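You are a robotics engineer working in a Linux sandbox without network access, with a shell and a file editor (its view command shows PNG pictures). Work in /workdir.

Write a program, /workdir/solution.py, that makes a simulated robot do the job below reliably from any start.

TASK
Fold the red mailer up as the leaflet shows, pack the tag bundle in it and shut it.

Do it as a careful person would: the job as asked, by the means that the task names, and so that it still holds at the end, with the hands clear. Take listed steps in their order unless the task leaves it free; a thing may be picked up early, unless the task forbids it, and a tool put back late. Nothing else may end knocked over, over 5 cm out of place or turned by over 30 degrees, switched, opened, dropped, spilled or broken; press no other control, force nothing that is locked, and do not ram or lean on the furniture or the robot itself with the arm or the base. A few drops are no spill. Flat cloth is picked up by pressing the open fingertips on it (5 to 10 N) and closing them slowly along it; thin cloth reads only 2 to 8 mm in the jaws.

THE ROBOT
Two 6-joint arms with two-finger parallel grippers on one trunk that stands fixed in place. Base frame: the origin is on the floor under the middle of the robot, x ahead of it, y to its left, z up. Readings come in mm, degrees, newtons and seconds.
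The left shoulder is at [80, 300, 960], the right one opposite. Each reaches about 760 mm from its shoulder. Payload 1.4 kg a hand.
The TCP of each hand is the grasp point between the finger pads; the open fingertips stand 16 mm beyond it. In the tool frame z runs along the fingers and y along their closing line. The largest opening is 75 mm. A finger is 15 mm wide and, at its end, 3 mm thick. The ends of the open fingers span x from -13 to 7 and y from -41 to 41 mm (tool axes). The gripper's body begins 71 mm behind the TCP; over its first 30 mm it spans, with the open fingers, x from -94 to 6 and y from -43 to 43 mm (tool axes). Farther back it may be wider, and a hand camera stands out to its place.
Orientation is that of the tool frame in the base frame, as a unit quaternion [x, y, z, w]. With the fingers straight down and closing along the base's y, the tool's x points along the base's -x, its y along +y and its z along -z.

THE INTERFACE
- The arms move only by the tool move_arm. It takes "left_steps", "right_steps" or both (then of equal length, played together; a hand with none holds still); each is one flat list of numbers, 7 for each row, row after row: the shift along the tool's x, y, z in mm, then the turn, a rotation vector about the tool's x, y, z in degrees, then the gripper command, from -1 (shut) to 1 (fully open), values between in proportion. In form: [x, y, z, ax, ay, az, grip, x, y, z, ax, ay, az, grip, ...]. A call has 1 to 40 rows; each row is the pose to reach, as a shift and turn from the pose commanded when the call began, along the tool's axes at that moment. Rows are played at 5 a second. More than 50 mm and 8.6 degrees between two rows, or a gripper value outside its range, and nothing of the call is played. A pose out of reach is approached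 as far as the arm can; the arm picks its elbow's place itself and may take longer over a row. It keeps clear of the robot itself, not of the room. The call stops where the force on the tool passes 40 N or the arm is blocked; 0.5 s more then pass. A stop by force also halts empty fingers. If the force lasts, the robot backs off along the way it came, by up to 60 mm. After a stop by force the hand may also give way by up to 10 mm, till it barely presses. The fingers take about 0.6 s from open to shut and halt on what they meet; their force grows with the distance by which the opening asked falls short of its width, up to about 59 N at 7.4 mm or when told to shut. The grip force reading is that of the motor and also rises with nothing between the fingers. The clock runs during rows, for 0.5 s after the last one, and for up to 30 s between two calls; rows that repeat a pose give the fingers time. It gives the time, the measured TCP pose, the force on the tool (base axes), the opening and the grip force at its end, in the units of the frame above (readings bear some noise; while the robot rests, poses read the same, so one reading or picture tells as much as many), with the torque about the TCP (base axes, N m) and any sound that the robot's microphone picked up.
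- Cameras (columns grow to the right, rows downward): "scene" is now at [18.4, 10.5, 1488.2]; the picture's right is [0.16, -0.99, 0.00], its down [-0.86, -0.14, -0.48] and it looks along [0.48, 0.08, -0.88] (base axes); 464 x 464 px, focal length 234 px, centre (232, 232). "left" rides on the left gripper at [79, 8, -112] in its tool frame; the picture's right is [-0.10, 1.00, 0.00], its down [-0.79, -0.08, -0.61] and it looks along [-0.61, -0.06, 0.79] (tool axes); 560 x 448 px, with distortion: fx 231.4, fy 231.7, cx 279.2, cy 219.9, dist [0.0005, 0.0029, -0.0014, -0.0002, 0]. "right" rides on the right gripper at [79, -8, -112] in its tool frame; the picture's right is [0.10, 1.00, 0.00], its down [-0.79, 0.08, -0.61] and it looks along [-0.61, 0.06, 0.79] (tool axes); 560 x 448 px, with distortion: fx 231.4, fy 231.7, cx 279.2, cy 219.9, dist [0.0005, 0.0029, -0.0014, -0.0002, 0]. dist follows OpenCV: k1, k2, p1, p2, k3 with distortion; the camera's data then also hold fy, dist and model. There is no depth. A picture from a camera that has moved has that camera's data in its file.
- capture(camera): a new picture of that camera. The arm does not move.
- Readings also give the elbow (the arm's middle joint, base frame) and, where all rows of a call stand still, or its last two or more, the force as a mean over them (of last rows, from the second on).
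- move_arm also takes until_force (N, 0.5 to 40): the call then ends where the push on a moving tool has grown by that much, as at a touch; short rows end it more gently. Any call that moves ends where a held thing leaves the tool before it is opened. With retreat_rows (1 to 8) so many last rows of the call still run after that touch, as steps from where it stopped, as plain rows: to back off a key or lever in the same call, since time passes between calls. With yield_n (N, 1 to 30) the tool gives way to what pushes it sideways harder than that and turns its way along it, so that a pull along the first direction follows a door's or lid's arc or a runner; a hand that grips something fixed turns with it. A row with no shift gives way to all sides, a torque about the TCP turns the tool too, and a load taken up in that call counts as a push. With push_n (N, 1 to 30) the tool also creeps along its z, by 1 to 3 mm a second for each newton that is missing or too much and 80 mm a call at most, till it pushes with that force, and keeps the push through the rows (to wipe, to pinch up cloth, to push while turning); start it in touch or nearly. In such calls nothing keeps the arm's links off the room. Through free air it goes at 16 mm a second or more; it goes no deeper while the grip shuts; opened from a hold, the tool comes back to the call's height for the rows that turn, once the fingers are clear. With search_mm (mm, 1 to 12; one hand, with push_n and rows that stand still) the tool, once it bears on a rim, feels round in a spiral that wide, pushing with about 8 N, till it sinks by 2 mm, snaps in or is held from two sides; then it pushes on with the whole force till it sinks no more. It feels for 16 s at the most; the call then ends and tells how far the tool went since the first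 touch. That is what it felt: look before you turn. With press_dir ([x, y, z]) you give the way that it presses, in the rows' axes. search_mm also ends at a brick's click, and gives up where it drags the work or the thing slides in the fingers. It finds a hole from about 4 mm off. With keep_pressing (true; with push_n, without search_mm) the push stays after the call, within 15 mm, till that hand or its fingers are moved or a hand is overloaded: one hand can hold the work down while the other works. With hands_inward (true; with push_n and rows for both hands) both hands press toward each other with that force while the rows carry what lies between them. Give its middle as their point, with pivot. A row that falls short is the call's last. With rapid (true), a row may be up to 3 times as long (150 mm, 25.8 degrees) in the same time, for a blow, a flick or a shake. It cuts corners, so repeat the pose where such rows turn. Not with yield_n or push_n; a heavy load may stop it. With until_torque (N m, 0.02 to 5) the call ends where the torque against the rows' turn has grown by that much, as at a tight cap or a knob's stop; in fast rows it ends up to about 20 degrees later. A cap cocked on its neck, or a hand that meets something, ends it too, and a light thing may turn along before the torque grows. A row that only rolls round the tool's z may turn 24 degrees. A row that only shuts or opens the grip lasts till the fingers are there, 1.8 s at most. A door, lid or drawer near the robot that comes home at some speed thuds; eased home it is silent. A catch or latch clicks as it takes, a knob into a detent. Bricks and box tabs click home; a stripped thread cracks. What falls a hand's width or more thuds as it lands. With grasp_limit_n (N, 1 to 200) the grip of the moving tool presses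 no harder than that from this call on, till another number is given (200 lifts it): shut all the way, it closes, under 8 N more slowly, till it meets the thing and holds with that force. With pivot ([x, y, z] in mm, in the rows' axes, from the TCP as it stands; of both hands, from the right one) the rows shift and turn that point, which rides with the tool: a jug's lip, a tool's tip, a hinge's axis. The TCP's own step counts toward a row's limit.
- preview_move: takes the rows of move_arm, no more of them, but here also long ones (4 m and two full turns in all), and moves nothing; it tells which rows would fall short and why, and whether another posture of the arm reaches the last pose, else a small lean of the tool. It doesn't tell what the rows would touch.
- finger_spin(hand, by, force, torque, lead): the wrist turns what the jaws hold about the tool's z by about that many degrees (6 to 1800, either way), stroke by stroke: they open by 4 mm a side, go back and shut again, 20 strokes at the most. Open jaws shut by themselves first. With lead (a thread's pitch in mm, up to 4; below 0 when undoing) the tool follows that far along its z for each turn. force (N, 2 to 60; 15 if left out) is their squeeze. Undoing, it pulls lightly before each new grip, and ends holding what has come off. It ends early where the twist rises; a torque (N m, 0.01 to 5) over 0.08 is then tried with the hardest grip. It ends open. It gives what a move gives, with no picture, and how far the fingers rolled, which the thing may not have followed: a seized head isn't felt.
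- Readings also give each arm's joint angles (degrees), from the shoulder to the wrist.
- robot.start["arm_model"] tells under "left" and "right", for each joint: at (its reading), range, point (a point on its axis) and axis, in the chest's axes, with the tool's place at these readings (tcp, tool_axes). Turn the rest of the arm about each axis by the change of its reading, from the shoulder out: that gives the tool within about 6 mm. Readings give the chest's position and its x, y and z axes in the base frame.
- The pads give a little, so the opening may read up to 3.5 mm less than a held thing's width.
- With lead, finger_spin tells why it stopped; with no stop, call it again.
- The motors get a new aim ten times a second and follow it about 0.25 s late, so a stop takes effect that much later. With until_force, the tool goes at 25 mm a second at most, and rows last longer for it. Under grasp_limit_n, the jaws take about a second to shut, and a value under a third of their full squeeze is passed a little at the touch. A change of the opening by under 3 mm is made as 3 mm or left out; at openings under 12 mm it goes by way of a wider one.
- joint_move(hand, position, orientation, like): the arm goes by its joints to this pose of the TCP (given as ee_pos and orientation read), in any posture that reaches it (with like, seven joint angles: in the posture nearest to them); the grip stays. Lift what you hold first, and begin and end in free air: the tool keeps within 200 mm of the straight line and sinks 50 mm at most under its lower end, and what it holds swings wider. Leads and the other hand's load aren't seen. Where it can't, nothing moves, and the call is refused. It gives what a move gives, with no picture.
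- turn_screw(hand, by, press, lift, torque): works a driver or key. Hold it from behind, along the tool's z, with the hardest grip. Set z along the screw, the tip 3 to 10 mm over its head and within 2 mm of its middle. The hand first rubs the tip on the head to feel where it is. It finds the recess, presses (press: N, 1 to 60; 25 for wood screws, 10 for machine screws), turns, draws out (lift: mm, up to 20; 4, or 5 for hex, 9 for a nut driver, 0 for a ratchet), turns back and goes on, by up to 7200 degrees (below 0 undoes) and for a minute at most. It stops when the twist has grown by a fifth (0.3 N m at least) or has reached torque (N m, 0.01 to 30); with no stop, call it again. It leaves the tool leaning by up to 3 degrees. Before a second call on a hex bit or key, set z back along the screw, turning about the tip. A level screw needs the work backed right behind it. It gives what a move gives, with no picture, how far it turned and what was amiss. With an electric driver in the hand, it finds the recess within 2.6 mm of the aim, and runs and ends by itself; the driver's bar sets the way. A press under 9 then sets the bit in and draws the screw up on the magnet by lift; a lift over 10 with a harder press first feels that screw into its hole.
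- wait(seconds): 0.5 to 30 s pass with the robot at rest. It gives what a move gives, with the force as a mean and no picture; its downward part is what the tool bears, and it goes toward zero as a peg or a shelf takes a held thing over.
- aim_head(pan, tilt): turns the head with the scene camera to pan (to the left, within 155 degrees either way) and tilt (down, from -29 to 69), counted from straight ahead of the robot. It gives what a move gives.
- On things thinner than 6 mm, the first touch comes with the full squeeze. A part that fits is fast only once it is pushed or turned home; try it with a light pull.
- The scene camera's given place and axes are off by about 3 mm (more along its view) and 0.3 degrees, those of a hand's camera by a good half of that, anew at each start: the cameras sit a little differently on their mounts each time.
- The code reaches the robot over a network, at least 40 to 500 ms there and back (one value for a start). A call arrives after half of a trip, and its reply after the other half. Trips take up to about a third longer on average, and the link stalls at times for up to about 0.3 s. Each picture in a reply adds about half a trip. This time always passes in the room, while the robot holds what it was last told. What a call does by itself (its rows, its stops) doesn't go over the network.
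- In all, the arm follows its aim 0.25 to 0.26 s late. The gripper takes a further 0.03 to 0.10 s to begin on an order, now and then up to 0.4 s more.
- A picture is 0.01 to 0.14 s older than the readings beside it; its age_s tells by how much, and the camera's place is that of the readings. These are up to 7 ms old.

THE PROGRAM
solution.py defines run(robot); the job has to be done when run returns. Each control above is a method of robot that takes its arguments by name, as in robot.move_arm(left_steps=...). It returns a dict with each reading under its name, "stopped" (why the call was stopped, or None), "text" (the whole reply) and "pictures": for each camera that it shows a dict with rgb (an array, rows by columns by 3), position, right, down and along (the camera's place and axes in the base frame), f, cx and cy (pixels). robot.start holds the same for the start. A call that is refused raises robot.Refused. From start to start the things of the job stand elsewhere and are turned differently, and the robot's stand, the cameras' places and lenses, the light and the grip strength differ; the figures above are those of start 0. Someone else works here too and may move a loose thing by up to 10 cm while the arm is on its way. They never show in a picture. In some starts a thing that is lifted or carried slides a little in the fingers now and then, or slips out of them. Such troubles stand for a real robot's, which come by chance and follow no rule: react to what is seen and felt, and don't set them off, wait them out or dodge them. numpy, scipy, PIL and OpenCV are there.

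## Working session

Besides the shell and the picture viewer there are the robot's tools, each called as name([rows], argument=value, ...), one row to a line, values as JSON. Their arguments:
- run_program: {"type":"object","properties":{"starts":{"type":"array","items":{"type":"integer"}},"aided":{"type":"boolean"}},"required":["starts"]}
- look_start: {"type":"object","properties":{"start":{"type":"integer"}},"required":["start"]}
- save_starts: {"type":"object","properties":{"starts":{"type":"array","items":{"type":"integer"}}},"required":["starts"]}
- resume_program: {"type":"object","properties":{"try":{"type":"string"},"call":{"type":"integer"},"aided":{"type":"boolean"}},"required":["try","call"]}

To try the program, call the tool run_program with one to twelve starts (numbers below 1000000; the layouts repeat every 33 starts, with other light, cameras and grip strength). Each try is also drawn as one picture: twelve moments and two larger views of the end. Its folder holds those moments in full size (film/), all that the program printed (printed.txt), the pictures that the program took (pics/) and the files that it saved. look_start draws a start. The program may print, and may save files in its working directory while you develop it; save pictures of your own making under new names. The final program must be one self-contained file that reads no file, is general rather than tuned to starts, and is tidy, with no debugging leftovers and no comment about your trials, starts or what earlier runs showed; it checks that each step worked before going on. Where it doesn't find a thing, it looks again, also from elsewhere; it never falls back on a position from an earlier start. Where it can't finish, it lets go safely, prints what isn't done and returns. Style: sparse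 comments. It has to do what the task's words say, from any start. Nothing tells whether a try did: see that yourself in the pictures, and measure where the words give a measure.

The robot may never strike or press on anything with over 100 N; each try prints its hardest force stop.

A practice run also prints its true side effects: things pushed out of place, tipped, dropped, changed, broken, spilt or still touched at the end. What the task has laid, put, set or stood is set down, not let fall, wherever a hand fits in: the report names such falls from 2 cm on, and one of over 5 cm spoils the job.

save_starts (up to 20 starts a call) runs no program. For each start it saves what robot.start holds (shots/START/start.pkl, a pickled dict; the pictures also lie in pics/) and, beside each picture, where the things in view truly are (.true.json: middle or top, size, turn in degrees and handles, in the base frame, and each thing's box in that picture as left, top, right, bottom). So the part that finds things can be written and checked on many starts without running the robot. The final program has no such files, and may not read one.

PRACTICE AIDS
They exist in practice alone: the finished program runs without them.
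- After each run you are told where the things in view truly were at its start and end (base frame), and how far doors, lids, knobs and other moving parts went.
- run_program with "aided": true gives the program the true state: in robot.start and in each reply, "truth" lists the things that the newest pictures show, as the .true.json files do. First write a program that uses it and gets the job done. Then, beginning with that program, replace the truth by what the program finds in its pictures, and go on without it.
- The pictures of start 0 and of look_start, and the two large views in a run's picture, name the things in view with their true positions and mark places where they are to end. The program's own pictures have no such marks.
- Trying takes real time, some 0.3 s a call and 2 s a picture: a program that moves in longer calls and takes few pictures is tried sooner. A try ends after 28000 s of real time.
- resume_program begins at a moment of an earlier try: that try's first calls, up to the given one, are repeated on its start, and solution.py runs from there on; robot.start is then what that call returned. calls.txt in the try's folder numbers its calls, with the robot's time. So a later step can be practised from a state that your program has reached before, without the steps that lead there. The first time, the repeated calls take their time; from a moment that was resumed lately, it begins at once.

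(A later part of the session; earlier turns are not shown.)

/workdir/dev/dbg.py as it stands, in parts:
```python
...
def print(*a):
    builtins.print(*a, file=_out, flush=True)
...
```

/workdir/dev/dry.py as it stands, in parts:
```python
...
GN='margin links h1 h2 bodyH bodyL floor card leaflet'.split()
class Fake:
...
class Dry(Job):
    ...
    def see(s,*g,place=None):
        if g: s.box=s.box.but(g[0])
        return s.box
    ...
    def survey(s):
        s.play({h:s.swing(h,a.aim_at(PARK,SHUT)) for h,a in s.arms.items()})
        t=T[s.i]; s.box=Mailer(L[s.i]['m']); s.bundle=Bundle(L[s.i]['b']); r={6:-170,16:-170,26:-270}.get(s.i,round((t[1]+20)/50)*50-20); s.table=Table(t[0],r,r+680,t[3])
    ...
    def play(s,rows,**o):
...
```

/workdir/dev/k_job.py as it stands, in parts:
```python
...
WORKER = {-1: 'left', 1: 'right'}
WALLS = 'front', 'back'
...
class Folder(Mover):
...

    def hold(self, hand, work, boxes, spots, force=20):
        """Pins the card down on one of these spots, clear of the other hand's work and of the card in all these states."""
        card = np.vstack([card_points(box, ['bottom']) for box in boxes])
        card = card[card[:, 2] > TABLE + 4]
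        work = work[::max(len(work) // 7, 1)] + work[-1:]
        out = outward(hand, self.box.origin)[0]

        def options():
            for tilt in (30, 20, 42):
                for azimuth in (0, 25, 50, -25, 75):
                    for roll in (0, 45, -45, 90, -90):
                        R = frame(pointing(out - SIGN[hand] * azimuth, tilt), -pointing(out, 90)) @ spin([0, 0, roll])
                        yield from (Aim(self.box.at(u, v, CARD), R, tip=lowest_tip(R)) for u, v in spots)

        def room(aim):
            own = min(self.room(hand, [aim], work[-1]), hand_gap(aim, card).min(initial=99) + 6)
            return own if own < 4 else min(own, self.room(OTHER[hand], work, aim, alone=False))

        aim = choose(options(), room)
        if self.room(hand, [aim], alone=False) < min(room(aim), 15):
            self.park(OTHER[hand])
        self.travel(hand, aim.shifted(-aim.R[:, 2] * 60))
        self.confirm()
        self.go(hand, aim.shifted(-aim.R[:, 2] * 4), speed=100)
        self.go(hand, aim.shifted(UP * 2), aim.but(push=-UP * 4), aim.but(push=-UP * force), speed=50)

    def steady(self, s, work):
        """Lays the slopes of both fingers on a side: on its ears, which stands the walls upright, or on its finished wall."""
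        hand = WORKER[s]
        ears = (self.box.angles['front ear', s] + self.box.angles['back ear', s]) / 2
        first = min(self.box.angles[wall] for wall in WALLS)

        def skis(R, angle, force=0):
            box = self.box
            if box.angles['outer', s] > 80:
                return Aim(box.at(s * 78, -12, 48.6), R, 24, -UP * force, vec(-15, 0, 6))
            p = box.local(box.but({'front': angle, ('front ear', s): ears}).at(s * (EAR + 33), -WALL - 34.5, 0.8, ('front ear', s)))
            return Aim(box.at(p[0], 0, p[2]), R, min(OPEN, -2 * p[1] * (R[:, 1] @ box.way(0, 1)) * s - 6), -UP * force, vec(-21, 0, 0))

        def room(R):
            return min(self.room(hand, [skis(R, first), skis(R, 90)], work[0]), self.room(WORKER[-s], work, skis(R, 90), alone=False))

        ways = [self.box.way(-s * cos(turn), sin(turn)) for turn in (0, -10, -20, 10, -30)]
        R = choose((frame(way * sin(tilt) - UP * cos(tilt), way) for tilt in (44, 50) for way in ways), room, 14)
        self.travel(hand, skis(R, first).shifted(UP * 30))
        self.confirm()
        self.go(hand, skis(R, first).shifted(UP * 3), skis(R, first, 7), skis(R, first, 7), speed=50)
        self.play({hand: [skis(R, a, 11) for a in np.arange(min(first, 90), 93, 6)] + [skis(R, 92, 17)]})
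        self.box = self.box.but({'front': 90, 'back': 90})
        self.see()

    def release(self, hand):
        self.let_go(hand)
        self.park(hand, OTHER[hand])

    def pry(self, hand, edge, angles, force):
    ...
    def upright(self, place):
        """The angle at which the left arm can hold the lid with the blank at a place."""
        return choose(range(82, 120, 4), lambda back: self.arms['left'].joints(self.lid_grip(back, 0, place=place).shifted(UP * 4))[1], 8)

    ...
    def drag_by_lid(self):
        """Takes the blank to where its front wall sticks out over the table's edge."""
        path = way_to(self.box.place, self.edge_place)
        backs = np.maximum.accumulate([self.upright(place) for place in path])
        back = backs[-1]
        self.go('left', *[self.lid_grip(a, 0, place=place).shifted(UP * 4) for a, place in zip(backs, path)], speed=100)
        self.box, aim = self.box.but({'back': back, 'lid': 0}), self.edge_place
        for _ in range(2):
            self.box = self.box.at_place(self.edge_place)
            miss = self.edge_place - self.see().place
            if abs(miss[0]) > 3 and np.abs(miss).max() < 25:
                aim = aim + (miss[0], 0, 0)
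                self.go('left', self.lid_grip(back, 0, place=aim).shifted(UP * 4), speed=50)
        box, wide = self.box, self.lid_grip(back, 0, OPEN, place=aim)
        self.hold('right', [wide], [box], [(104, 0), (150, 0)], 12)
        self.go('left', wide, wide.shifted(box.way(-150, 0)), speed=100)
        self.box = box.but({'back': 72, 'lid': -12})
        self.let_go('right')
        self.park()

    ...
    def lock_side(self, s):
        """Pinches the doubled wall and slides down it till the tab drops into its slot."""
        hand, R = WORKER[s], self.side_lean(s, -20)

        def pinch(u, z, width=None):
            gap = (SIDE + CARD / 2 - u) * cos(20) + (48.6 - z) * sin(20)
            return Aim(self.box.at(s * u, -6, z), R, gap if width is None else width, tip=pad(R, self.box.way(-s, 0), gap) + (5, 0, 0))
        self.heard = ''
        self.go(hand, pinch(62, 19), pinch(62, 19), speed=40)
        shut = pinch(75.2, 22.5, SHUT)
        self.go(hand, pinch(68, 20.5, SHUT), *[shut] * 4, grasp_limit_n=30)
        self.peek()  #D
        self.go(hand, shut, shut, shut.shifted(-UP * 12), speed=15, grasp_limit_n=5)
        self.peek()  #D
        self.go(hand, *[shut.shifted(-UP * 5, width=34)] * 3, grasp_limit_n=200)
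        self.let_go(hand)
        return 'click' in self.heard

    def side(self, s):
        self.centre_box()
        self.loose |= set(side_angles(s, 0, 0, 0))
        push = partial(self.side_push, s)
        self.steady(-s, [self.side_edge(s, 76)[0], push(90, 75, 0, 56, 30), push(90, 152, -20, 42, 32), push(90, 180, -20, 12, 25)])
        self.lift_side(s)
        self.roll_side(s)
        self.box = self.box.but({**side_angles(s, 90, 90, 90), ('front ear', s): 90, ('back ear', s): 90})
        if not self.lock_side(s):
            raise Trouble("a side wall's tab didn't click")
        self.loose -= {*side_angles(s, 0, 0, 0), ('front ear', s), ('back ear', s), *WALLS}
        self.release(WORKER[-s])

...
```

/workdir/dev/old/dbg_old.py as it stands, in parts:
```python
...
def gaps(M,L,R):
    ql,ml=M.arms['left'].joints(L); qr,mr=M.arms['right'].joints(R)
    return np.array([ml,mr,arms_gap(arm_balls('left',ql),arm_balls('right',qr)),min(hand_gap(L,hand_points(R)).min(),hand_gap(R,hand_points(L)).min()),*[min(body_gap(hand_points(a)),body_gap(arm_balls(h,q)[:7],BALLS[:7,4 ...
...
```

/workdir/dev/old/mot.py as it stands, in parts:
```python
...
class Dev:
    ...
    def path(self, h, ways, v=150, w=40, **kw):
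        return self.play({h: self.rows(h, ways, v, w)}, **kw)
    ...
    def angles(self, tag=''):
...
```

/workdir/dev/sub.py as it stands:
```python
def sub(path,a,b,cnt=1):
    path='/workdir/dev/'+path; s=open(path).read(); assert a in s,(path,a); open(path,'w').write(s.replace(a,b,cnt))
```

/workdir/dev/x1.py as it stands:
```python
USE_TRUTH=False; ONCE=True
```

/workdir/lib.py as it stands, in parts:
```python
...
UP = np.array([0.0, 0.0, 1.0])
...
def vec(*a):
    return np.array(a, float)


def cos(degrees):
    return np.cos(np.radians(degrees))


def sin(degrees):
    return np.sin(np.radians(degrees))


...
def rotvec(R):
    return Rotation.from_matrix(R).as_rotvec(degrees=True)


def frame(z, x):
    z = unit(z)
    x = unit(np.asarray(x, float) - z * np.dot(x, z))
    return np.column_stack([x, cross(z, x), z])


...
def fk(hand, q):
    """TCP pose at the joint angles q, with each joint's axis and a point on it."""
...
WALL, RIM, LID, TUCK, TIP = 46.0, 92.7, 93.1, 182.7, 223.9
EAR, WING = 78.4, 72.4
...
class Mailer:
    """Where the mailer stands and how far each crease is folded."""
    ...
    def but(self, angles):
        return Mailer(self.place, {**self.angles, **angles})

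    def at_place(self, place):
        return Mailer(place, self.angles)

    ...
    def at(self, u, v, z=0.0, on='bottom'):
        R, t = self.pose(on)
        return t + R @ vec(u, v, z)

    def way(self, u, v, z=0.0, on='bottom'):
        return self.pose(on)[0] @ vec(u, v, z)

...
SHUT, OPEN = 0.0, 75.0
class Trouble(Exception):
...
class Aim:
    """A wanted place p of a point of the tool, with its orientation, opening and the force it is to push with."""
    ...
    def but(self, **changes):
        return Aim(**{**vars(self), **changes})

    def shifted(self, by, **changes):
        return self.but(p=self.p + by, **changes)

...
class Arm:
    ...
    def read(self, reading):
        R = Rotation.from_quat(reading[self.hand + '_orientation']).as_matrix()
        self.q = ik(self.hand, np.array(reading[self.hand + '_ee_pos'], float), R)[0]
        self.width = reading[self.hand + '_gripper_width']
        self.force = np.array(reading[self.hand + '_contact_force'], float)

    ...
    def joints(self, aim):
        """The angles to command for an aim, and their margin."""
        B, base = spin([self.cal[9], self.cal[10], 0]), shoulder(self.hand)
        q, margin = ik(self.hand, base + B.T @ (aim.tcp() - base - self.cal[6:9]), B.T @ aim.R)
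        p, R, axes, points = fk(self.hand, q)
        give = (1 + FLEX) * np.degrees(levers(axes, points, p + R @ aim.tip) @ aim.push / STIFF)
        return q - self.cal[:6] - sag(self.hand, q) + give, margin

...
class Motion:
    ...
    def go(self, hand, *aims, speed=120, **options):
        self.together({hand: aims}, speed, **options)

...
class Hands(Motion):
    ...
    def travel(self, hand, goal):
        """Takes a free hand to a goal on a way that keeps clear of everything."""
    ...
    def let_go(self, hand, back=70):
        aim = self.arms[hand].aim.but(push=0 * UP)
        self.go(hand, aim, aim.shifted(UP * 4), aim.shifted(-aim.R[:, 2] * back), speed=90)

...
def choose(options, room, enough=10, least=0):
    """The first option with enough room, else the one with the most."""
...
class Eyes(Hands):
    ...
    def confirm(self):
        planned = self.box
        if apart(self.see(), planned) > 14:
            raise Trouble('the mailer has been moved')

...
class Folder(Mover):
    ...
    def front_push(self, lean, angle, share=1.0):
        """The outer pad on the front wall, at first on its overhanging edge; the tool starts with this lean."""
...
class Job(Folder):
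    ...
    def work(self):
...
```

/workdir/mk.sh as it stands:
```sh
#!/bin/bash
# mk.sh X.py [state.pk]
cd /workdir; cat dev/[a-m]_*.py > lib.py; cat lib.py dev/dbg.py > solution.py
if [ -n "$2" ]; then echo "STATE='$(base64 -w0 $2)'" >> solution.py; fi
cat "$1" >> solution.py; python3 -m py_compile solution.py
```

```bash
cd /workdir; cat > l <<'E'
#!/bin/bash
# l RUN N : tail of each start's log
for d in runs/$1_*; do echo "#### $d"; grep -v '^   *\[\|^[0-9]*    \|sights' $d/out.txt | tail -${2:-8} | cut -c1-${3:-175}; done
E
chmod +x l; ./l 079 12
```

```text
#### runs/079_start0
 110 back_wall slr [372. 102.  -5.] e[0.5 0.5 0.2] 0.97/385 back=91 lid=-10
 116 drag_by_lid sl [306.  98. -89.] e[-0.1  0.7 -0.2] 0.75/308 back=91 lid=-9
 119 drag_by_lid sl [299. 100. -90.] e[ 0.5  0.5 -0.2] 0.73/301 back=91 lid=-9
 123 hold slr [299. 100. -90.] e[ 0.3  0.1 -0.1] 0.79/435 back=91 lid=-9
 130 attempt s [299. 100. -90.] e[1.1 0.7 0.3] 0.98/315 back=68? lid=-12
== 2 front wall call 130 t=255 cpu=16
 133 hold sr [298. 100. -90.] e[-0.3  0.3  0. ] 0.95/437 front=-2 back=69 lid=-15
 137 front_wall sr [298. 100. -90.] e[-0.3  0.7  0. ] 0.97/367 front=-0 back=64 lid=-16
   ! 139 ['stops so far: 1, the hardest at 48 N', 'stopped in row 3 (left hand): the force on the tool passed its limit at 48 N (the readings are from after the stop); the com
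Trouble: the arm stopped: stopped in row 3 (left hand): the force on the tool passed its limit at 48 N (the readings are from after the stop); the commanded pose is now the me

== end call 139 t=272 cpu=17
#### runs/079_start1
 102 hold sr [424. 117.  -2.] e[ 0.1 -0.9 -0.2] 0.89/416 back=0 lid=0
 106 back_wall sr [424. 118.  -2.] e[ 0.  -0.3 -0.2] 0.87/357 back=-0 lid=0
 117 lift_lid slr [424. 117.  -2.] e[-0.5 -1.2 -0.4] 0.91/436 back=7 lid=9
 124 lift_lid slr [423. 117.  -2.] e[-0.7 -1.7 -0.2] 0.95/296 back=49 lid=35
 128 pinch_lid slr [426. 117.  -2.] e[ 1.9 -1.3 -0.4] 0.87/291 back=55 lid=33
 136 back_wall slr [425. 119.  -3.] e[ 0.6 -0.3 -0.1] 0.95/313 back=89 lid=-7
 142 drag_by_lid sl [447.  96. -90.] e[ 0.8 -1.5 -0.4] 0.87/285 back=94 lid=-5 tilt2
 145 drag_by_lid sl [441.  99. -90.] e[ 0.5 -1.8 -0.4] 0.87/285 back=96 lid=-9
 149 hold sr [340. 572.  49.] e[29.1 79.6  3. ] 0.31/144 back=104/63 lid=-18/-13 tilt41
Trouble: the mailer has been moved

== end call 149 t=244 cpu=20
#### runs/079_start12
 198 hold sl [408.  74. -90.] e[-0.8 -0.1  0.2] 0.78/435 front=55 back=48 lid=-13 Lfe=102/97 Lbe=87
 202 ears sl [410.  74. -91.] e[ 0.6 -0.1  0. ] 0.79/381 front=53 back=49 lid=-15 Lfe=96 Lbe=86
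 209 ears slr [410.  73. -91.] e[ 0.9 -0.8  0. ] 0.82/489 front=54 back=49 lid=-14 Lfe=96 Lbe=86 Rfe=92
 216 ears slr [411.  73. -91.] e[ 1.8 -0.7 -0. ] 0.87/587 front=54 back=47 lid=-14 Lfe=96 Lbe=86 Rfe=92 Rbe=91
 220 attempt s [411.  74. -91.] e[1.3 0.7 0. ] 0.89/321 front=55? back=48? lid=-15? Lfe=101 Lbe=88? Rfe=93? Rbe=90?
== 5 right side wall call 220 t=380 cpu=24
 223 steady sl [411.  73. -91.] e[0.7 0.1 0. ] 0.89/426 front=54 back=48 lid=-15 Lfe=101 Lbe=88 Ro=-1 Rt=-1? Ri=3? Rfe=91 Rbe=91
 227 steady sl [410.  74. -91.] e[ 0.1  0.4 -0.1] 0.90/381 front=91 back=83 lid=-16 Lfe=100 Lbe=88 Ro=-0 Rt=-0? Ri=2? Rfe=92 Rbe=92
 234 lift_side slr [411.  73. -91.] e[ 1.2 -0.9 -0. ] 0.92/506 front=89 back=83 lid=-17 Lfe=100 Lbe=96/91 Ro=-1 Rt=23 Ri=3 Rfe=98/90 Rbe=91
Trouble: a side wall's tab didn't click

== end call 248 t=418 cpu=25
#### runs/079_start8
 299 attempt s [415.  80. -89.] e[1.2 0.4 0.2] 0.98/322 lid=-8? Rw=86?
== 9 left wing call 299 t=540 cpu=28
 302 steady sr [414.  80. -89.] e[-0.4  0.6  0.3] 0.95/410 lid=-8 Lw=0? Ri=90/84 Rw=86
 306 steady sr [415.  79. -89.] e[-0.1  0.3  0.2] 0.95/398 lid=-9 Lw=0? Ri=90/84 Rw=84
 321 attempt s [415.  80. -88.] e[0.3 0.8 0. ] 0.99/309 lid=-6? Lw=88 Rw=87?
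== 10 shutting the lid call 321 t=587 cpu=29
 324 steady sr [414.  79. -89.] e[ 0.2 -0.1  0.1] 0.96/403 lid=-7 tuck=3 Lw=87 Ri=90/84 Rw=86
 328 steady sr [415.  79. -89.] e[0.6 0.3 0.1] 0.96/397 lid=-7 tuck=2 Lw=88 Ri=90/84 Rw=86
 335 fold_tuck slr [414.  79. -89.] e[-0.2  0.2  0.1] 0.94/386 lid=-5 tuck=46 Lw=83 Ri=90/84 Rw=85
 354 attempt s [405.  82. -86.] e[-7.6 -1.3 -6.7] 0.92/289 lid=91? tuck=88? Lw=83/89 Rw=85?
The mailer is packed and shut.
== end call 354 t=652 cpu=31
```

View /workdir/runs/079_start1/film.png

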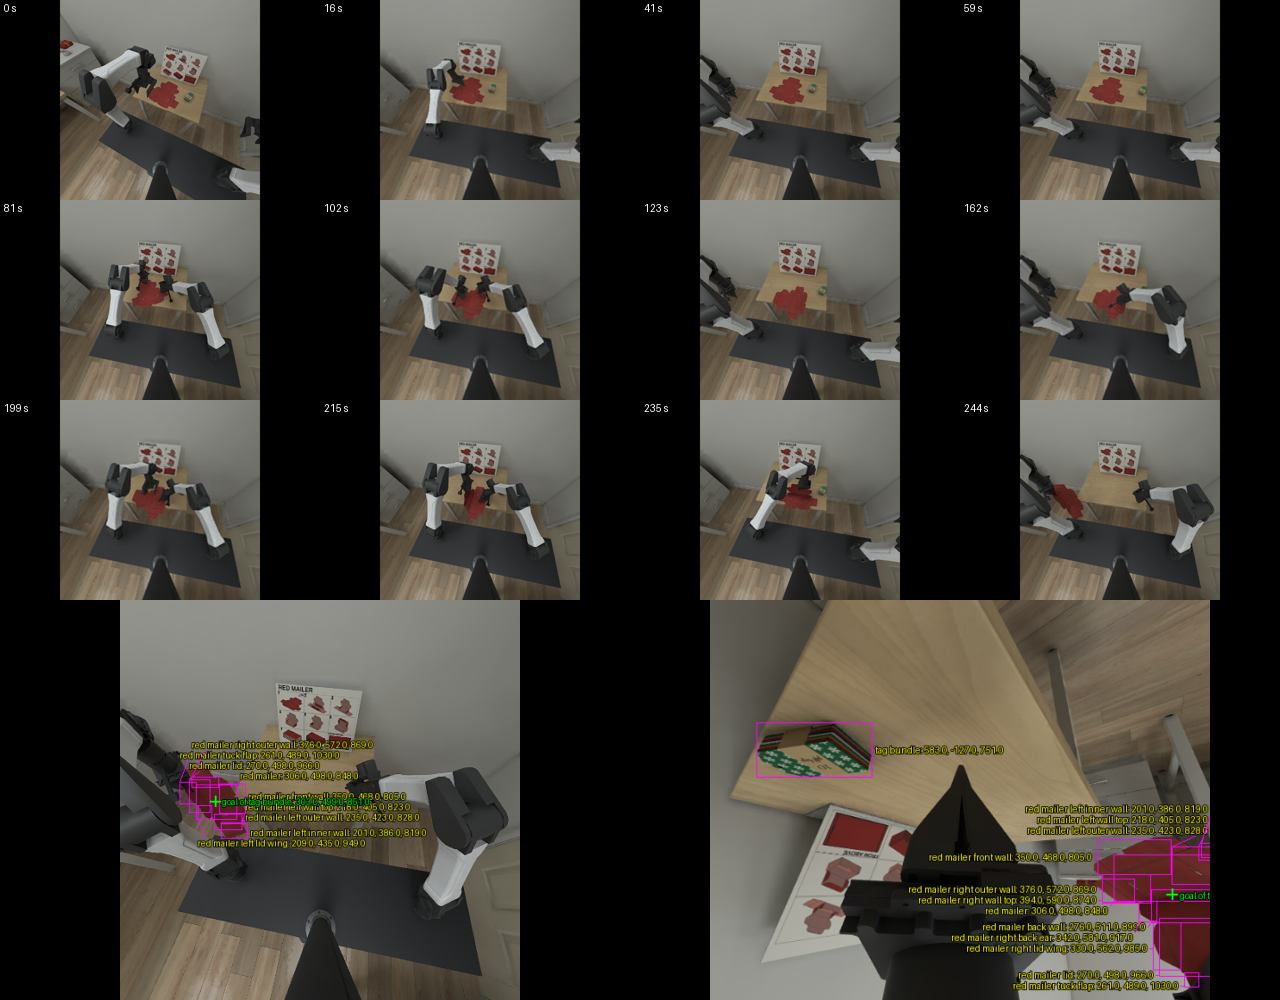

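```bash
cd /workdir; sed -n '/== 5/,$p' runs/079_start12/out.txt | cut -c1-170 | tail -22; sed -n '/== 5/,/== 7/p' runs/079_start8/out.txt | cut -c1-170 | grep -v ' [lr] at'; ls runs/079_start12/pics | tail -22 | grep png | tr '\n' ' '
```

```text
== 5 right side wall call 220 t=380 cpu=24
 223 steady sl [411.  73. -91.] e[0.7 0.1 0. ] 0.89/426 front=54 back=48 lid=-15 Lfe=101 Lbe=88 Ro=-1 Rt=-1? Ri=3? Rfe=91 Rbe=91
 227 steady sl [410.  74. -91.] e[ 0.1  0.4 -0.1] 0.90/381 front=91 back=83 lid=-16 Lfe=100 Lbe=88 Ro=-0 Rt=-0? Ri=2? Rfe=92 Rbe=92
 234 lift_side slr [411.  73. -91.] e[ 1.2 -0.9 -0. ] 0.92/506 front=89 back=83 lid=-17 Lfe=100 Lbe=96/91 Ro=-1 Rt=23 Ri=3 Rfe=98/90 Rbe=91
239    roll_side r at[54.3 -7.2 17.7] err[-6.2 -1.2 -3.3] push[ 2.1 -0.3 -2.3] F[-4.   2.2 -1.6] w43.9
        [413.  75. -91.] front=89 back=84 lid=-18 Lfe=102 Lbe=91 Ro=90 Rt=96 Ri=50 Rfe=90 Rbe=90
243    lock_side r at[72.6 -4.6 24.2] err[-2.6  1.4  1.7] push[ 0.4  0.2 -1.7] F[ 1.7 -2.6 -3.3] w12.2
        [413.  75. -91.] front=89 back=84 lid=-18 Lfe=102 Lbe=92 Ro=90 Rt=64 Ri=116 Rfe=90 Rbe=90
246    lock_side r at[76.3 -2.5 22.1] err[ 1.1  3.5 11.6] push[  1.2   2.8 -14.1] F[  0.7   2.6 -12.4] w14.0
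        [413.  75. -91.] front=89 back=84 lid=-18 Lfe=103 Lbe=92 Ro=90 Rt=81 Ri=99 Rfe=90 Rbe=90
Trouble: a side wall's tab didn't click
    248 side:1647 < attempt:1801 [ 32.6 210.9 140.  125.4  73.8 104.5  31.2  17.1 247.8]

== end call 248 t=418 cpu=25
== 5 right side wall call 202 t=365 cpu=21
 205 steady sl [412.  78. -90.] e[1.1 0.3 0.1] 0.95/430 front=53 back=49 lid=-15 Lfe=95/89 Lbe=86 Ro=-0 Rt=1? Ri=0? Rfe=88 Rbe=92
 209 steady sl [412.  79. -90.] e[1.5 1.8 0.1] 0.98/343 front=91 back=87 lid=-18 Lfe=95 Lbe=86 Ro=-0 Rt=1? Ri=-0? Rfe=96/88 Rbe=91
 216 lift_side slr [411.  78. -90.] e[ 1.1 -0.  -0.1] 0.99/483 front=90 back=87 lid=-18 Lfe=95 Lbe=92/86 Ro=-1 Rt=18 Ri=5 Rfe=98/88 Rbe=91
        [411.  78. -90.] front=90 back=87 lid=-18 Lfe=92 Lbe=86 Ro=90 Rt=102 Ri=43 Rfe=90 Rbe=92
        [412.  78. -90.] front=90 back=87 lid=-18 Lfe=91 Lbe=86 Ro=90 Rt=67 Ri=113 Rfe=90 Rbe=90
   ! 226 ['heard: click']
        [412.  78. -90.] front=90 back=87 lid=-18 Lfe=91 Lbe=86 Ro=90 Rt=87 Ri=93 Rfe=90 Rbe=90
 234 attempt s [412.  78. -90.] e[1.1 0.3 0.3] 0.98/349 lid=-17? Lfe=95/89 Lbe=91?
== 6 left side wall call 234 t=419 cpu=23
 237 steady sr [412.  78. -90.] e[0.8 0.4 0.1] 0.95/399 lid=-18 Lo=1? Lt=-0? Li=0? Lfe=99/89 Lbe=91/85
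 241 steady sr [412.  78. -90.] e[0.9 0.7 0.3] 0.94/355 lid=-18 Lo=2? Lt=1? Li=-1? Lfe=95/89 Lbe=91/85
 248 lift_side slr [411.  78. -90.] e[ 0.   1.  -0.1] 0.94/468 lid=-18? Lo=-2 Lt=23 Li=2 Lfe=103/89 Lbe=87
        [412.  77. -90.] Lo=90 Lt=103 Li=43 Lfe=90 Lbe=90
        [413.  77. -91.] Lo=90 Lt=69 Li=112 Lfe=90 Lbe=90
   ! 258 ['heard: click']
        [413.  77. -91.] Lo=90 Lt=88 Li=93 Lfe=90 Lbe=90
 266 attempt s [412.  77. -91.] e[ 0.4  0.6 -0.3] 0.99/336 lid=-18?
== 7 packing the tag bundle call 266 t=466 cpu=25
249_scene.png 250_left.png 255_scene.png 256_left.png 257_right.png 261_scene.png 262_right.png 265_scene.png 266_right.png 268_scene.png 269_right.png 
```

```bash
cd /workdir; sed -n '/== 5/,/== 7/p' runs/079_start8/out.txt | cut -c1-170 | grep ' [lr] at';  grep 'lock_side' runs/074_start11/out.txt | cut -c1-150; python3 sheet.py 079_start12 262_right 266_right 269_right -c 3 -s 0.9; cat sheet.py | head -20
```

```text
221    roll_side r at[54.3 -6.2 17.8] err[-6.2 -0.2 -3.3] push[ 0.8  0.  -0.1] F[-3.7  4.5 -1.6] w42.3
225    lock_side r at[72.5 -4.  26.1] err[-2.7  2.   3.6] push[-0.5  1.7 -1.8] F[-0.8  0.4 -4.6] w11.5
228    lock_side r at[75.6 -2.4 22. ] err[ 0.4  3.6 11.5] push[  0.7   2.6 -13.5] F[  3.2   0.9 -13.3] w14.0
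253    roll_side l at[-54.5  -8.   18.9] err[ 6.  -2.  -2.1] push[-2.   0.  -3.5] F[ 2.4  2.8 -2.5] w41.6
257    lock_side l at[-73.7  -3.   24.1] err[1.5 3.  1.6] push[-0.5 -0.1 -1.2] F[-0.9 -1.7 -3.9] w12.2
260    lock_side l at[-75.5  -1.7  18.3] err[-0.3  4.3  7.8] push[ -2.6   3.  -13.9] F[ -1.6   4.7 -16.8] w15.0
211    lock_side r at[74.5 -7.  23.3] err[-0.7 -1.   0.8] push[ 0.7  0.6 -1.4] F[ 1.9 -0.3 -2.9] w12.6
214    lock_side r at[76.3 -6.  19.7] err[1.1 0.  9.2] push[  1.9   2.4 -12.5] F[ 2.7  2.3 -9.6] w14.4
243    lock_side l at[-73.7  -5.1  23.5] err[1.5 0.9 1. ] push[-0.4  0.5 -1.4] F[ 1.5  2.7 -3.7] w12.2
246    lock_side l at[-75.8  -3.6  19. ] err[-0.6  2.4  8.5] push[ -2.4   5.4 -18.4] F[ -1.9   3.5 -15. ] w15.1
import sys,glob,pickle,cv2,numpy as np,os
# usage: sheet.py run names... [-c cols] [-s scale] [-r x0,y0,x1,y1]
a=sys.argv[1:]; opt={'-c':3,'-s':1.0,'-r':None,'-o':'v/a.png'}
for k in list(opt):
    if k in a:
        i=a.index(k); opt[k]=a[i+1]; del a[i:i+2]
run=sorted(glob.glob(f'runs/{a[0]}*'))[-1] if a[0]!='last' else sorted(glob.glob('runs/*'))[-1]
ims=[]
for n in a[1:]:
    fs=sorted(glob.glob(f'{run}/{n}.pkl'),key=os.path.getmtime) or sorted(glob.glob(f'{run}/{n}.png')) or sorted(glob.glob(f'{run}/pics/{n}.png'))
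    fs.sort()
    for f in fs:
        im=pickle.load(open(f,'rb'))[0]['rgb'][:,:,::-1].copy() if f.endswith('pkl') else cv2.imread(f)
        if im.shape[:2]==(448,560):
            im=cv2.rotate(im,cv2.ROTATE_180)
            if opt['-r']:
                x0,y0,x1,y1=map(int,opt['-r'].split(',')); im=im[y0:y1,x0:x1]
        elif im.shape[:2]==(464,464): im=cv2.resize(im[110:334,92:372],(560,448),interpolation=cv2.INTER_CUBIC)
        if ims: im=cv2.resize(im,ims[0].shape[1::-1],interpolation=cv2.INTER_CUBIC)
        else: im=cv2.resize(im,None,fx=float(opt['-s']),fy=float(opt['-s']),interpolation=cv2.INTER_CUBIC)
```

View /workdir/v/a.png

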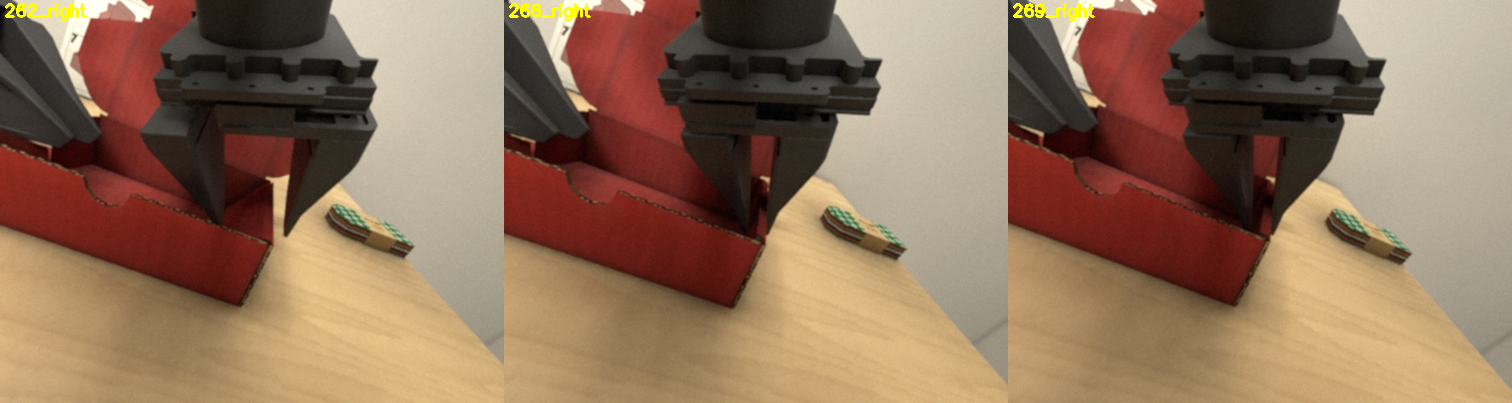

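```bash
cd /workdir; cat > /tmp/e.py <<'E'
import sys; sys.path.insert(0,'dev')
from sub import sub
s=open('dev/k_job.py').read()
a=s.index('    def steady(self'); b=s.index('    def release(self')
s=s[:a]+'''    def skis(self, s, R, t, force=0):
        """The slopes of both fingers on a side's finished wall, or on its ears, a share t of the way to upright walls."""
        box = self.box
        if box.angles['outer', s] > 80:
            return Aim(box.at(s * 78, -12, 48.6), R, 24, -UP * force, vec(-15, 0, 6))

        def touched(along, t):
            bent = box.but({wall: box.angles[wall] + (94 - box.angles[wall]) * t for wall in WALLS})
            front, back = (bent.at(s * (EAR + along), k * (WALL + 54.3 - 0.6 * along), 0.8, (wall + ' ear', s)) for wall, k in zip(WALLS, (-1, 1)))
            return (front + back) / 2, abs((back - front) @ box.way(0, 1) * (R[:, 1] @ box.way(0, 1))) - 11
        p, width = touched(choose(range(26, 36), lambda along: OPEN - touched(along, 0)[1], 0, -np.inf), t)
        return Aim(p, R, np.clip(width, 12.5, OPEN), -UP * force, vec(-21, 0, 0))

    def steady(self, s, work):
        """Holds the box by one side, and with that its walls upright."""
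        hand, skis = WORKER[s], partial(self.skis, s)

        def room(R):
            return min(self.room(hand, [skis(R, 0), skis(R, 1)], work[0]), self.room(WORKER[-s], work, skis(R, 1), alone=False))

        ways = [self.box.way(-s * cos(turn), sin(turn)) for turn in (0, -10, -20, 10, -30)]
        R = choose((frame(way * sin(tilt) - UP * cos(tilt), way) for tilt in (44, 50) for way in ways), room, 14)
        self.travel(hand, skis(R, 0).shifted(UP * 30))
        self.confirm()
        self.go(hand, skis(R, 0).shifted(UP * 3), skis(R, 0, 7), skis(R, 0, 7), speed=50)
        steps = int(94 - min(self.box.angles[wall] for wall in WALLS)) // 6 + 1
        self.play({hand: [skis(R, t, 11) for t in np.linspace(0, 1, steps)] + [skis(R, 1, 17)]})
        self.box = self.box.but({'front': 90, 'back': 90})
        self.see()

'''+s[b:]
open('dev/k_job.py','w').write(s)
sub('k_job.py','''        if not self.lock_side(s):
            raise Trouble("a side wall's tab didn't click")
''','''        self.heard = ''
        self.lock_side(s)
        if 'click' not in self.heard:
            self.steady(s, [self.arms[WORKER[-s]].aim])
            self.let_go(WORKER[s])
        if 'click' not in self.heard:
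            raise Trouble("a side wall's tab didn't click")
''')
sub('k_job.py','''        self.heard = ''
        self.go(hand, pinch(62, 19)''','''        self.go(hand, pinch(62, 19)''')
sub('k_job.py','''        self.let_go(hand)
        return 'click' in self.heard
''','''        self.let_go(hand)
''')
sub('k_job.py','''    def hold(self, hand, work, boxes, spots, force=20):''','''    def hold(self, hand, work, boxes, spots, force=20, gripping=False):''')
sub('k_job.py','''        if self.room(hand, [aim], alone=False) < min(room(aim), 15):''','''        if not gripping and self.room(hand, [aim], alone=False) < min(room(aim), 15):''')
sub('k_job.py','''self.hold('right', [wide], [box], [(104, 0), (150, 0)], 12)''','''self.hold('right', [self.arms['left'].aim, wide], [box], [(104, 0), (150, 0)], 12, gripping=True)''')
E
python3 /tmp/e.py; ./mk.sh dev/x1.py; cat > /tmp/t2.py <<'E'
import sys; sys.path.insert(0,'/workdir/dev'); sys.path.insert(0,'/workdir')
from dry import *
for i in (0,11,8,1,20):
  for yaw in (-100,-90,-80,-72,-65):
   for y in (70,100,130):
    M=Dry(Fake(i)); M.i=i; M.log=[]; M.low={}; M.survey(); M.bundle=None
    b=Mailer((0,y,yaw)); x=M.table.front-16-b.at(-42,-RIM)[0]
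    M.box=Mailer((x,y,yaw),{'back':68,'lid':-12})
    push=partial(M.front_push,10)
    r=M.room('left',[push(0,0).shifted(M.box.way(0,-6))]+[push(a) for a in range(0,141,20)]); g=M.gaps
    try:
        M.hold('right', [push(a) for a in range(0, 141, 20)], [M.box.but({'front': a}) for a in (90, 140)], [(40, 22), (55, 10)])
        r2=M.room('left',[push(a) for a in range(0,141,20)],alone=False); r3=M.room('right',[M.arms['right'].aim],push(0))
    except Trouble: r2=r3=-99
    print(i,yaw,y,f'x={x:.0f} left {r:.0f} {GN[g.argmin()]} both {r2:.0f} right {r3:.0f} up {M.upright(M.box.place)}',end=' | ')
   print()
E
python3 /tmp/t2.py
```

```text
Traceback (most recent call last):
  File "/tmp/t2.py", line 12, in <module>
    M.hold('right', [push(a) for a in range(0, 141, 20)], [M.box.but({'front': a}) for a in (90, 140)], [(40, 22), (55, 10)])
    ~~~~~~^^^^^^^^^^^^^^^^^^^^^^^^^^^^^^^^^^^^^^^^^^^^^^^^^^^^^^^^^^^^^^^^^^^^^^^^^^^^^^^^^^^^^^^^^^^^^^^^^^^^^^^^^^^^^^^^^^^
  File "/workdir/lib.py", line 1360, in hold
    self.go(hand, aim.shifted(-aim.R[:, 2] * 4), speed=100)
    ~~~~~~~^^^^^^^^^^^^^^^^^^^^^^^^^^^^^^^^^^^^^^^^^^^^^^^^
  File "/workdir/lib.py", line 665, in go
    self.together({hand: aims}, speed, **options)
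    ~~~~~~~~~~~~~^^^^^^^^^^^^^^^^^^^^^^^^^^^^^^^^
  File "/workdir/lib.py", line 675, in together
    self.play({hand: aims[1:] for hand, aims in rows.items()}, **options)
    ~~~~~~~~~^^^^^^^^^^^^^^^^^^^^^^^^^^^^^^^^^^^^^^^^^^^^^^^^^^^^^^^^^^^^
  File "/workdir/dev/dry.py", line 56, in play
    if g<(4 if n in('margin','links','bodyH','bodyL') else 2): k=(s.name[:9],who,h[0],n); s.low[k]=min(s.low.get(k,99),g)
                                                                  ^^^^^^
  File "/workdir/dev/dry.py", line 26, in __getattr__
    raise AttributeError(n)
AttributeError: name
```

```bash
cd /workdir; sed -i "s/M.i=i;/M.i=i; M.name='x';/" /tmp/t2.py; python3 /tmp/t2.py
```

```text
0 -100 70 x=290 left -20 bodyH both -8 right -3 up 82 | 0 -100 100 x=290 left -20 bodyH both 0 right -10 up 82 | 0 -100 130 x=290 left -20 bodyH both 2 right -8 up 82 | 
0 -90 70 x=298 left -10 bodyL both 17 right 7 up 82 | 0 -90 100 x=298 left -10 bodyL both 19 right 7 up 82 | 0 -90 130 x=298 left -9 bodyL both 7 right 11 up 82 | 
0 -80 70 x=304 left -8 bodyH both 21 right 21 up 82 | 0 -80 100 x=304 left -8 bodyH both 11 right 11 up 82 | 0 -80 130 x=304 left -8 bodyH both 11 right 11 up 82 | 
0 -72 70 x=307 left -9 bodyH both 21 right 21 up 82 | 0 -72 100 x=307 left -9 bodyH both 21 right 21 up 82 | 0 -72 130 x=307 left -9 bodyH both 21 right 21 up 82 | 
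0 -65 70 x=308 left -14 bodyH both 6 right 9 up 82 | 0 -65 100 x=308 left -14 bodyH both 9 right 9 up 82 | 0 -65 130 x=308 left -14 bodyH both 11 right 13 up 82 | 
11 -100 70 x=339 left 29 bodyH both 11 right 18 up 82 | 11 -100 100 x=339 left 29 bodyH both 10 right 19 up 82 | 11 -100 130 x=339 left 28 margin both 10 right 20 up 82 | 
11 -90 70 x=348 left 40 bodyL both 12 right 12 up 82 | 11 -90 100 x=348 left 36 margin both 14 right 14 up 82 | 11 -90 130 x=348 left 32 margin both 13 right 15 up 82 | 
11 -80 70 x=354 left 41 bodyH both 21 right 21 up 82 | 11 -80 100 x=354 left 40 margin both 21 right 21 up 82 | 11 -80 130 x=354 left 35 margin both 21 right 21 up 82 | 
11 -72 70 x=356 left 41 bodyH both 9 right 10 up 82 | 11 -72 100 x=356 left 41 bodyH both 11 right 13 up 82 | 11 -72 130 x=356 left 38 margin both 13 right 17 up 82 | 
11 -65 70 x=357 left 29 bodyH both 19 right 20 up 82 | 11 -65 100 x=357 left 29 bodyH both 13 right 14 up 82 | 11 -65 130 x=357 left 29 bodyH both 6 right 8 up 82 | 
8 -100 70 x=387 left 47 margin both 12 right 16 up 86 | 8 -100 100 x=387 left 42 margin both 12 right 17 up 86 | 8 -100 130 x=387 left 38 margin both 11 right 18 up 82 | 
8 -90 70 x=395 left 51 margin both 11 right 11 up 90 | 8 -90 100 x=395 left 46 margin both 11 right 11 up 86 | 8 -90 130 x=395 left 41 margin both 12 right 12 up 86 | 
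8 -80 70 x=401 left 55 margin both 13 right 17 up 90 | 8 -80 100 x=401 left 49 margin both 21 right 21 up 86 | 8 -80 130 x=401 left 44 margin both 21 right 21 up 86 | 
8 -72 70 x=404 left 58 margin both 14 right 16 up 90 | 8 -72 100 x=404 left 53 margin both 6 right 10 up 86 | 8 -72 130 x=404 left 47 margin both 9 right 10 up 86 | 
8 -65 70 x=404 left 57 margin both 17 right 23 up 86 | 8 -65 100 x=404 left 55 margin both 17 right 18 up 86 | 8 -65 130 x=404 left 50 margin both 19 right 20 up 82 | 
1 -100 70 x=439 left 49 margin both 14 right 14 up 94 | 1 -100 100 x=439 left 45 margin both 13 right 15 up 90 | 1 -100 130 x=439 left 41 margin both 12 right 16 up 90 | 
1 -90 70 x=448 left 56 margin both 21 right 21 up 94 | 1 -90 100 x=448 left 55 margin both 21 right 21 up 94 | 1 -90 130 x=448 left 51 margin both 11 right 11 up 90 | 
1 -80 70 x=454 left 55 margin both 9 right 9 up 98 | 1 -80 100 x=454 left 57 margin both 11 right 13 up 94 | 1 -80 130 x=454 left 56 margin both 13 right 17 up 90 | 
1 -72 70 x=457 left 53 margin both 17 right 18 up 98 | 1 -72 100 x=457 left 56 margin both 10 right 12 up 94 | 1 -72 130 x=457 left 58 margin both 15 right 16 up 90 | 
1 -65 70 x=457 left 52 margin both 19 right 16 up 98 | 1 -65 100 x=457 left 55 margin both 18 right 8 up 94 | 1 -65 130 x=457 left 57 margin both 1 right 1 up 90 | 
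20 -100 70 x=485 left 46 margin both 11 right 11 up 98 | 20 -100 100 x=485 left 42 margin both 13 right 13 up 98 | 20 -100 130 x=485 left 39 margin both 13 right 14 up 94 | 
20 -90 70 x=494 left 46 margin both 21 right 21 up 102 | 20 -90 100 x=494 left 52 margin both 21 right 21 up 98 | 20 -90 130 x=494 left 49 margin both 21 right 21 up 98 | 
20 -80 70 x=500 left 43 margin both 6 right 7 up 106 | 20 -80 100 x=500 left 50 margin both 7 right 7 up 102 | 20 -80 130 x=500 left 53 margin both 10 right 12 up 98 | 
20 -72 70 x=502 left 41 margin both 14 right 7 up 106 | 20 -72 100 x=502 left 48 margin both 5 right 5 up 102 | 20 -72 130 x=502 left 52 margin both 8 right 9 up 102 | 
20 -65 70 x=503 left 39 margin both 3 right 5 up 110 | 20 -65 100 x=503 left 46 margin both 3 right 6 up 106 | 20 -65 130 x=503 left 51 margin both 1 right 1 up 102 | 
```

```bash
cd /workdir; cat > dev/x2.py <<'E'
ONCE=True
def main(M,S):
    import re
    M.loose.add('front'); M.see(); hand='left'; arm=M.arms[hand]; box0=M.box
    print('cal',arm.cal[6:11],'table',M.table.front)
    M.travel(hand,M.front_push(10,0,0).shifted(vec(30,0,90)))
    for yaw in (-90,-80,-72):
      for lean in (6,10):
        M.box=box0.at_place((*box0.place[:2],yaw)); a=M.front_push(lean,0,0); a=a.shifted(vec(240-a.p[0],0,0))
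        aims=[a.shifted(vec(0,0,40))]+[a.shifted(vec(-1.5*k,0,0)) for k in range(39)]
        p0,R0=fk(hand,arm.sent)[:2]; rows=[]
        for x in aims:
            p,R=fk(hand,arm.joints(x)[0])[:2]; rows+=map(float,[*(R0.T@(p-p0)),*rotvec(R0.T@R),1])
        t=S.robot.preview_move(left_steps=rows)['text']; m=re.search(r'row (\d+)',t)
        k=int(m.group(1))-1 if m else 39; M.room(hand,[aims[k]])
        print(yaw,lean,'pad x',aims[k].p[0],'model',M.gaps[4:6],t[:0],re.findall(r'row \d+[^)]*',t)[:1])
E
./mk.sh dev/x2.py runs/079_start0/state2.pk
```

```text
(no output)
```

resume_program(try="079_start0", call=130, aided=true)

```text
start 0: the program ran to its end; ended at 262 s after 8 calls; force stops 0; side effects: none; picture: runs/080_start0/film.png
truly, at the start (base frame, mm): red mailer middle [353.0, 194.0, 741.0], turned -73.0 degrees; tag bundle middle [480.0, -62.0, 751.0], turned -123.0 degrees; red mailer inside top [357.0, 195.0, 742.0], turned -73.0 degrees; red mailer left wall top middle [316.0, 319.0, 741.0], turned to -0.0 degrees (shut 90.0, open 0.0); red mailer left outer wall middle [323.0, 294.0, 741.0], turned to -0.0 degrees (shut 90.0, open 0.0); red mailer left inner wall middle [308.0, 343.0, 741.0], turned to 0.0 degrees (shut 90.0, open 0.0); red mailer left front ear middle [260.0, 268.0, 741.0], turned to -0.0 degrees (shut 90.0, open 0.0); red mailer left back ear middle [390.0, 307.0, 741.0], turned to 0.0 degrees (shut 90.0, open 0.0); red mailer front wall middle [287.0, 174.0, 741.0], turned to 0.0 degrees (shut 90.0, open 0.0); red mailer back wall middle [420.0, 214.0, 741.0], turned to -0.0 degrees (shut 90.0, open 0.0); red mailer left lid wing middle [461.0, 320.0, 741.0], turned to 0.0 degrees (shut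 90.0, open 0.0); red mailer lid middle [485.0, 234.0, 741.0], turned to -0.0 degrees (shut 90.0, open 0.0); red mailer right front ear middle [317.0, 81.0, 741.0], turned to -0.0 degrees (shut 90.0, open 0.0); red mailer right outer wall middle [383.0, 94.0, 741.0], turned to -0.0 degrees (shut 90.0, open 0.0); red mailer right back ear middle [446.0, 120.0, 741.0], turned to 0.0 degrees (shut 90.0, open 0.0); red mailer right wall top middle [391.0, 69.0, 741.0], turned to -0.0 degrees (shut 90.0, open 0.0)
truly, at the end (base frame, mm): red mailer middle [299.0, 100.0, 741.0], turned -90.0 degrees; tag bundle middle [528.0, -103.0, 751.0], turned -90.0 degrees; red mailer inside top [303.0, 100.0, 742.0], turned -90.0 degrees; red mailer front wall middle [230.0, 100.0, 741.0], turned to 0.1 degrees (shut 90.0, open 0.0); red mailer back wall middle [353.0, 101.0, 763.0], turned to 70.0 degrees (shut 90.0, open 0.0); red mailer left outer wall middle [298.0, 205.0, 741.0], turned to 0.8 degrees (shut 90.0, open 0.0); red mailer lid middle [387.0, 101.0, 822.0], turned to -15.8 degrees (shut 90.0, open 0.0); red mailer left front ear middle [230.0, 198.0, 741.0], turned to 1.1 degrees (shut 90.0, open 0.0); red mailer left lid wing middle [387.0, 190.0, 823.0], turned to 0.2 degrees (shut 90.0, open 0.0); red mailer left back ear middle [352.0, 198.0, 761.0], turned to -0.8 degrees (shut 90.0, open 0.0); red mailer left wall top middle [298.0, 231.0, 742.0], turned to 0.2 degrees (shut 90.0, open 0.0); red mailer left inner wall middle [298.0, 256.0, 742.0], turned to 0.0 degrees (shut 90.0, open 0.0); red mailer tuck flap middle [425.0, 101.0, 875.0], turned to 1.4 degrees (shut 90.0, open 0.0); red mailer right lid wing middle [388.0, 11.0, 823.0], turned to 0.1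 degrees (shut 90.0, open 0.0); red mailer right front ear middle [232.0, 2.0, 741.0], turned to 0.0 degrees (shut 90.0, open 0.0); red mailer right back ear middle [353.0, 3.0, 761.0], turned to -0.8 degrees (shut 90.0, open 0.0)
truly, parts that move: red mailer left wall top turns from 90 (shut) to 0 (open) degrees: -0 at the start, -0 to 0.2 on the way, 0.2 at the end; red mailer left outer wall turns from 90 (shut) to 0 (open) degrees: -0 at the start, -0 to 1 on the way, 0.8 at the end; red mailer left inner wall turns from 90 (shut) to 0 (open) degrees: 0 at the start, 0 to 0 on the way, 0 at the end; red mailer left front ear turns from 90 (shut) to 0 (open) degrees: -0 at the start, -0 to 1.1 on the way, 1.1 at the end; red mailer left back ear turns from 90 (shut) to 0 (open) degrees: 0 at the start, -6.1 to 0.3 on the way, -0.8 at the end; red mailer front wall turns from 90 (shut) to 0 (open) degrees: 0 at the start, 0 to 0.1 on the way, 0.1 at the end; red mailer back wall turns from 90 (shut) to 0 (open) degrees: -0 at the start, -0 to 140.6 on the way, 70 at the end; red mailer left lid wing turns from 90 (shut) to 0 (open) degrees: 0 at the start, 0 to 0.2 on the way, 0.2 at the end
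```

```bash
cd /workdir; ./o | cut -c1-260 | grep -v '^   !'; ./o | grep '^   !' | head -2 | cut -c1-500
```

```text
runs/080_start0
 131 main s [299. 100. -90.] e[1.  0.5 0.3] 0.98/314 front=-3? back=69? lid=-14
cal [-0.7 -3.4 -1.5 -0.1 -1.4] table 220
-90 6 pad x 198.0 model [-6.4 -8.5]  ["row 30, 31, 32, 33, 34, 35, 36, 37, 38, 39, 40 (row 30: the arm would meet the robot's body; short by 4.0 mm and 0.0 degrees; no clear posture reaches the last pose from here; it does with the tool turned by [-1.0, 30.0, 
-90 10 pad x 204.0 model [-6.3 -8.9]  ["row 26, 27, 28, 29, 30, 31, 32, 33, 34, 35, 36, 37, 38, 39, 40 (row 26: the arm would meet the robot's body; short by 3.0 mm and 0.0 degrees; no clear posture reaches the last pose from here; it does with the tool turned
-80 6 pad x 199.5 model [-6.   1.3]  ["row 29, 30, 31, 32, 33, 34, 35, 36, 37, 38, 39, 40 (row 29: the arm would meet the robot's body; short by 4.0 mm and 0.0 degrees; no clear posture reaches the last pose from here; it does with the tool turned by [-7.0, 29
-80 10 pad x 204.0 model [-6.7 -0.5]  ["row 26, 27, 28, 29, 30, 31, 32, 33, 34, 35, 36, 37, 38, 39, 40 (row 26: the arm would meet the robot's body; short by 4.0 mm and 0.0 degrees; no clear posture reaches the last pose from here; it does with the tool turned
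-72 6 pad x 199.5 model [-6.8  7.6]  ["row 29, 30, 31, 32, 33, 34, 35, 36, 37, 38, 39, 40 (row 29: the arm would meet the robot's body; short by 3.0 mm and 0.0 degrees; no clear posture reaches the last pose from here; it does with the tool turned by [-11.0, 2
-72 10 pad x 204.0 model [-7.3  6. ]  ["row 26, 27, 28, 29, 30, 31, 32, 33, 34, 35, 36, 37, 38, 39, 40 (row 26: the arm would meet the robot's body; short by 4.0 mm and 0.0 degrees; no clear posture reaches the last pose from here; it does with the tool turned
== end call 132 t=260 cpu=1
```

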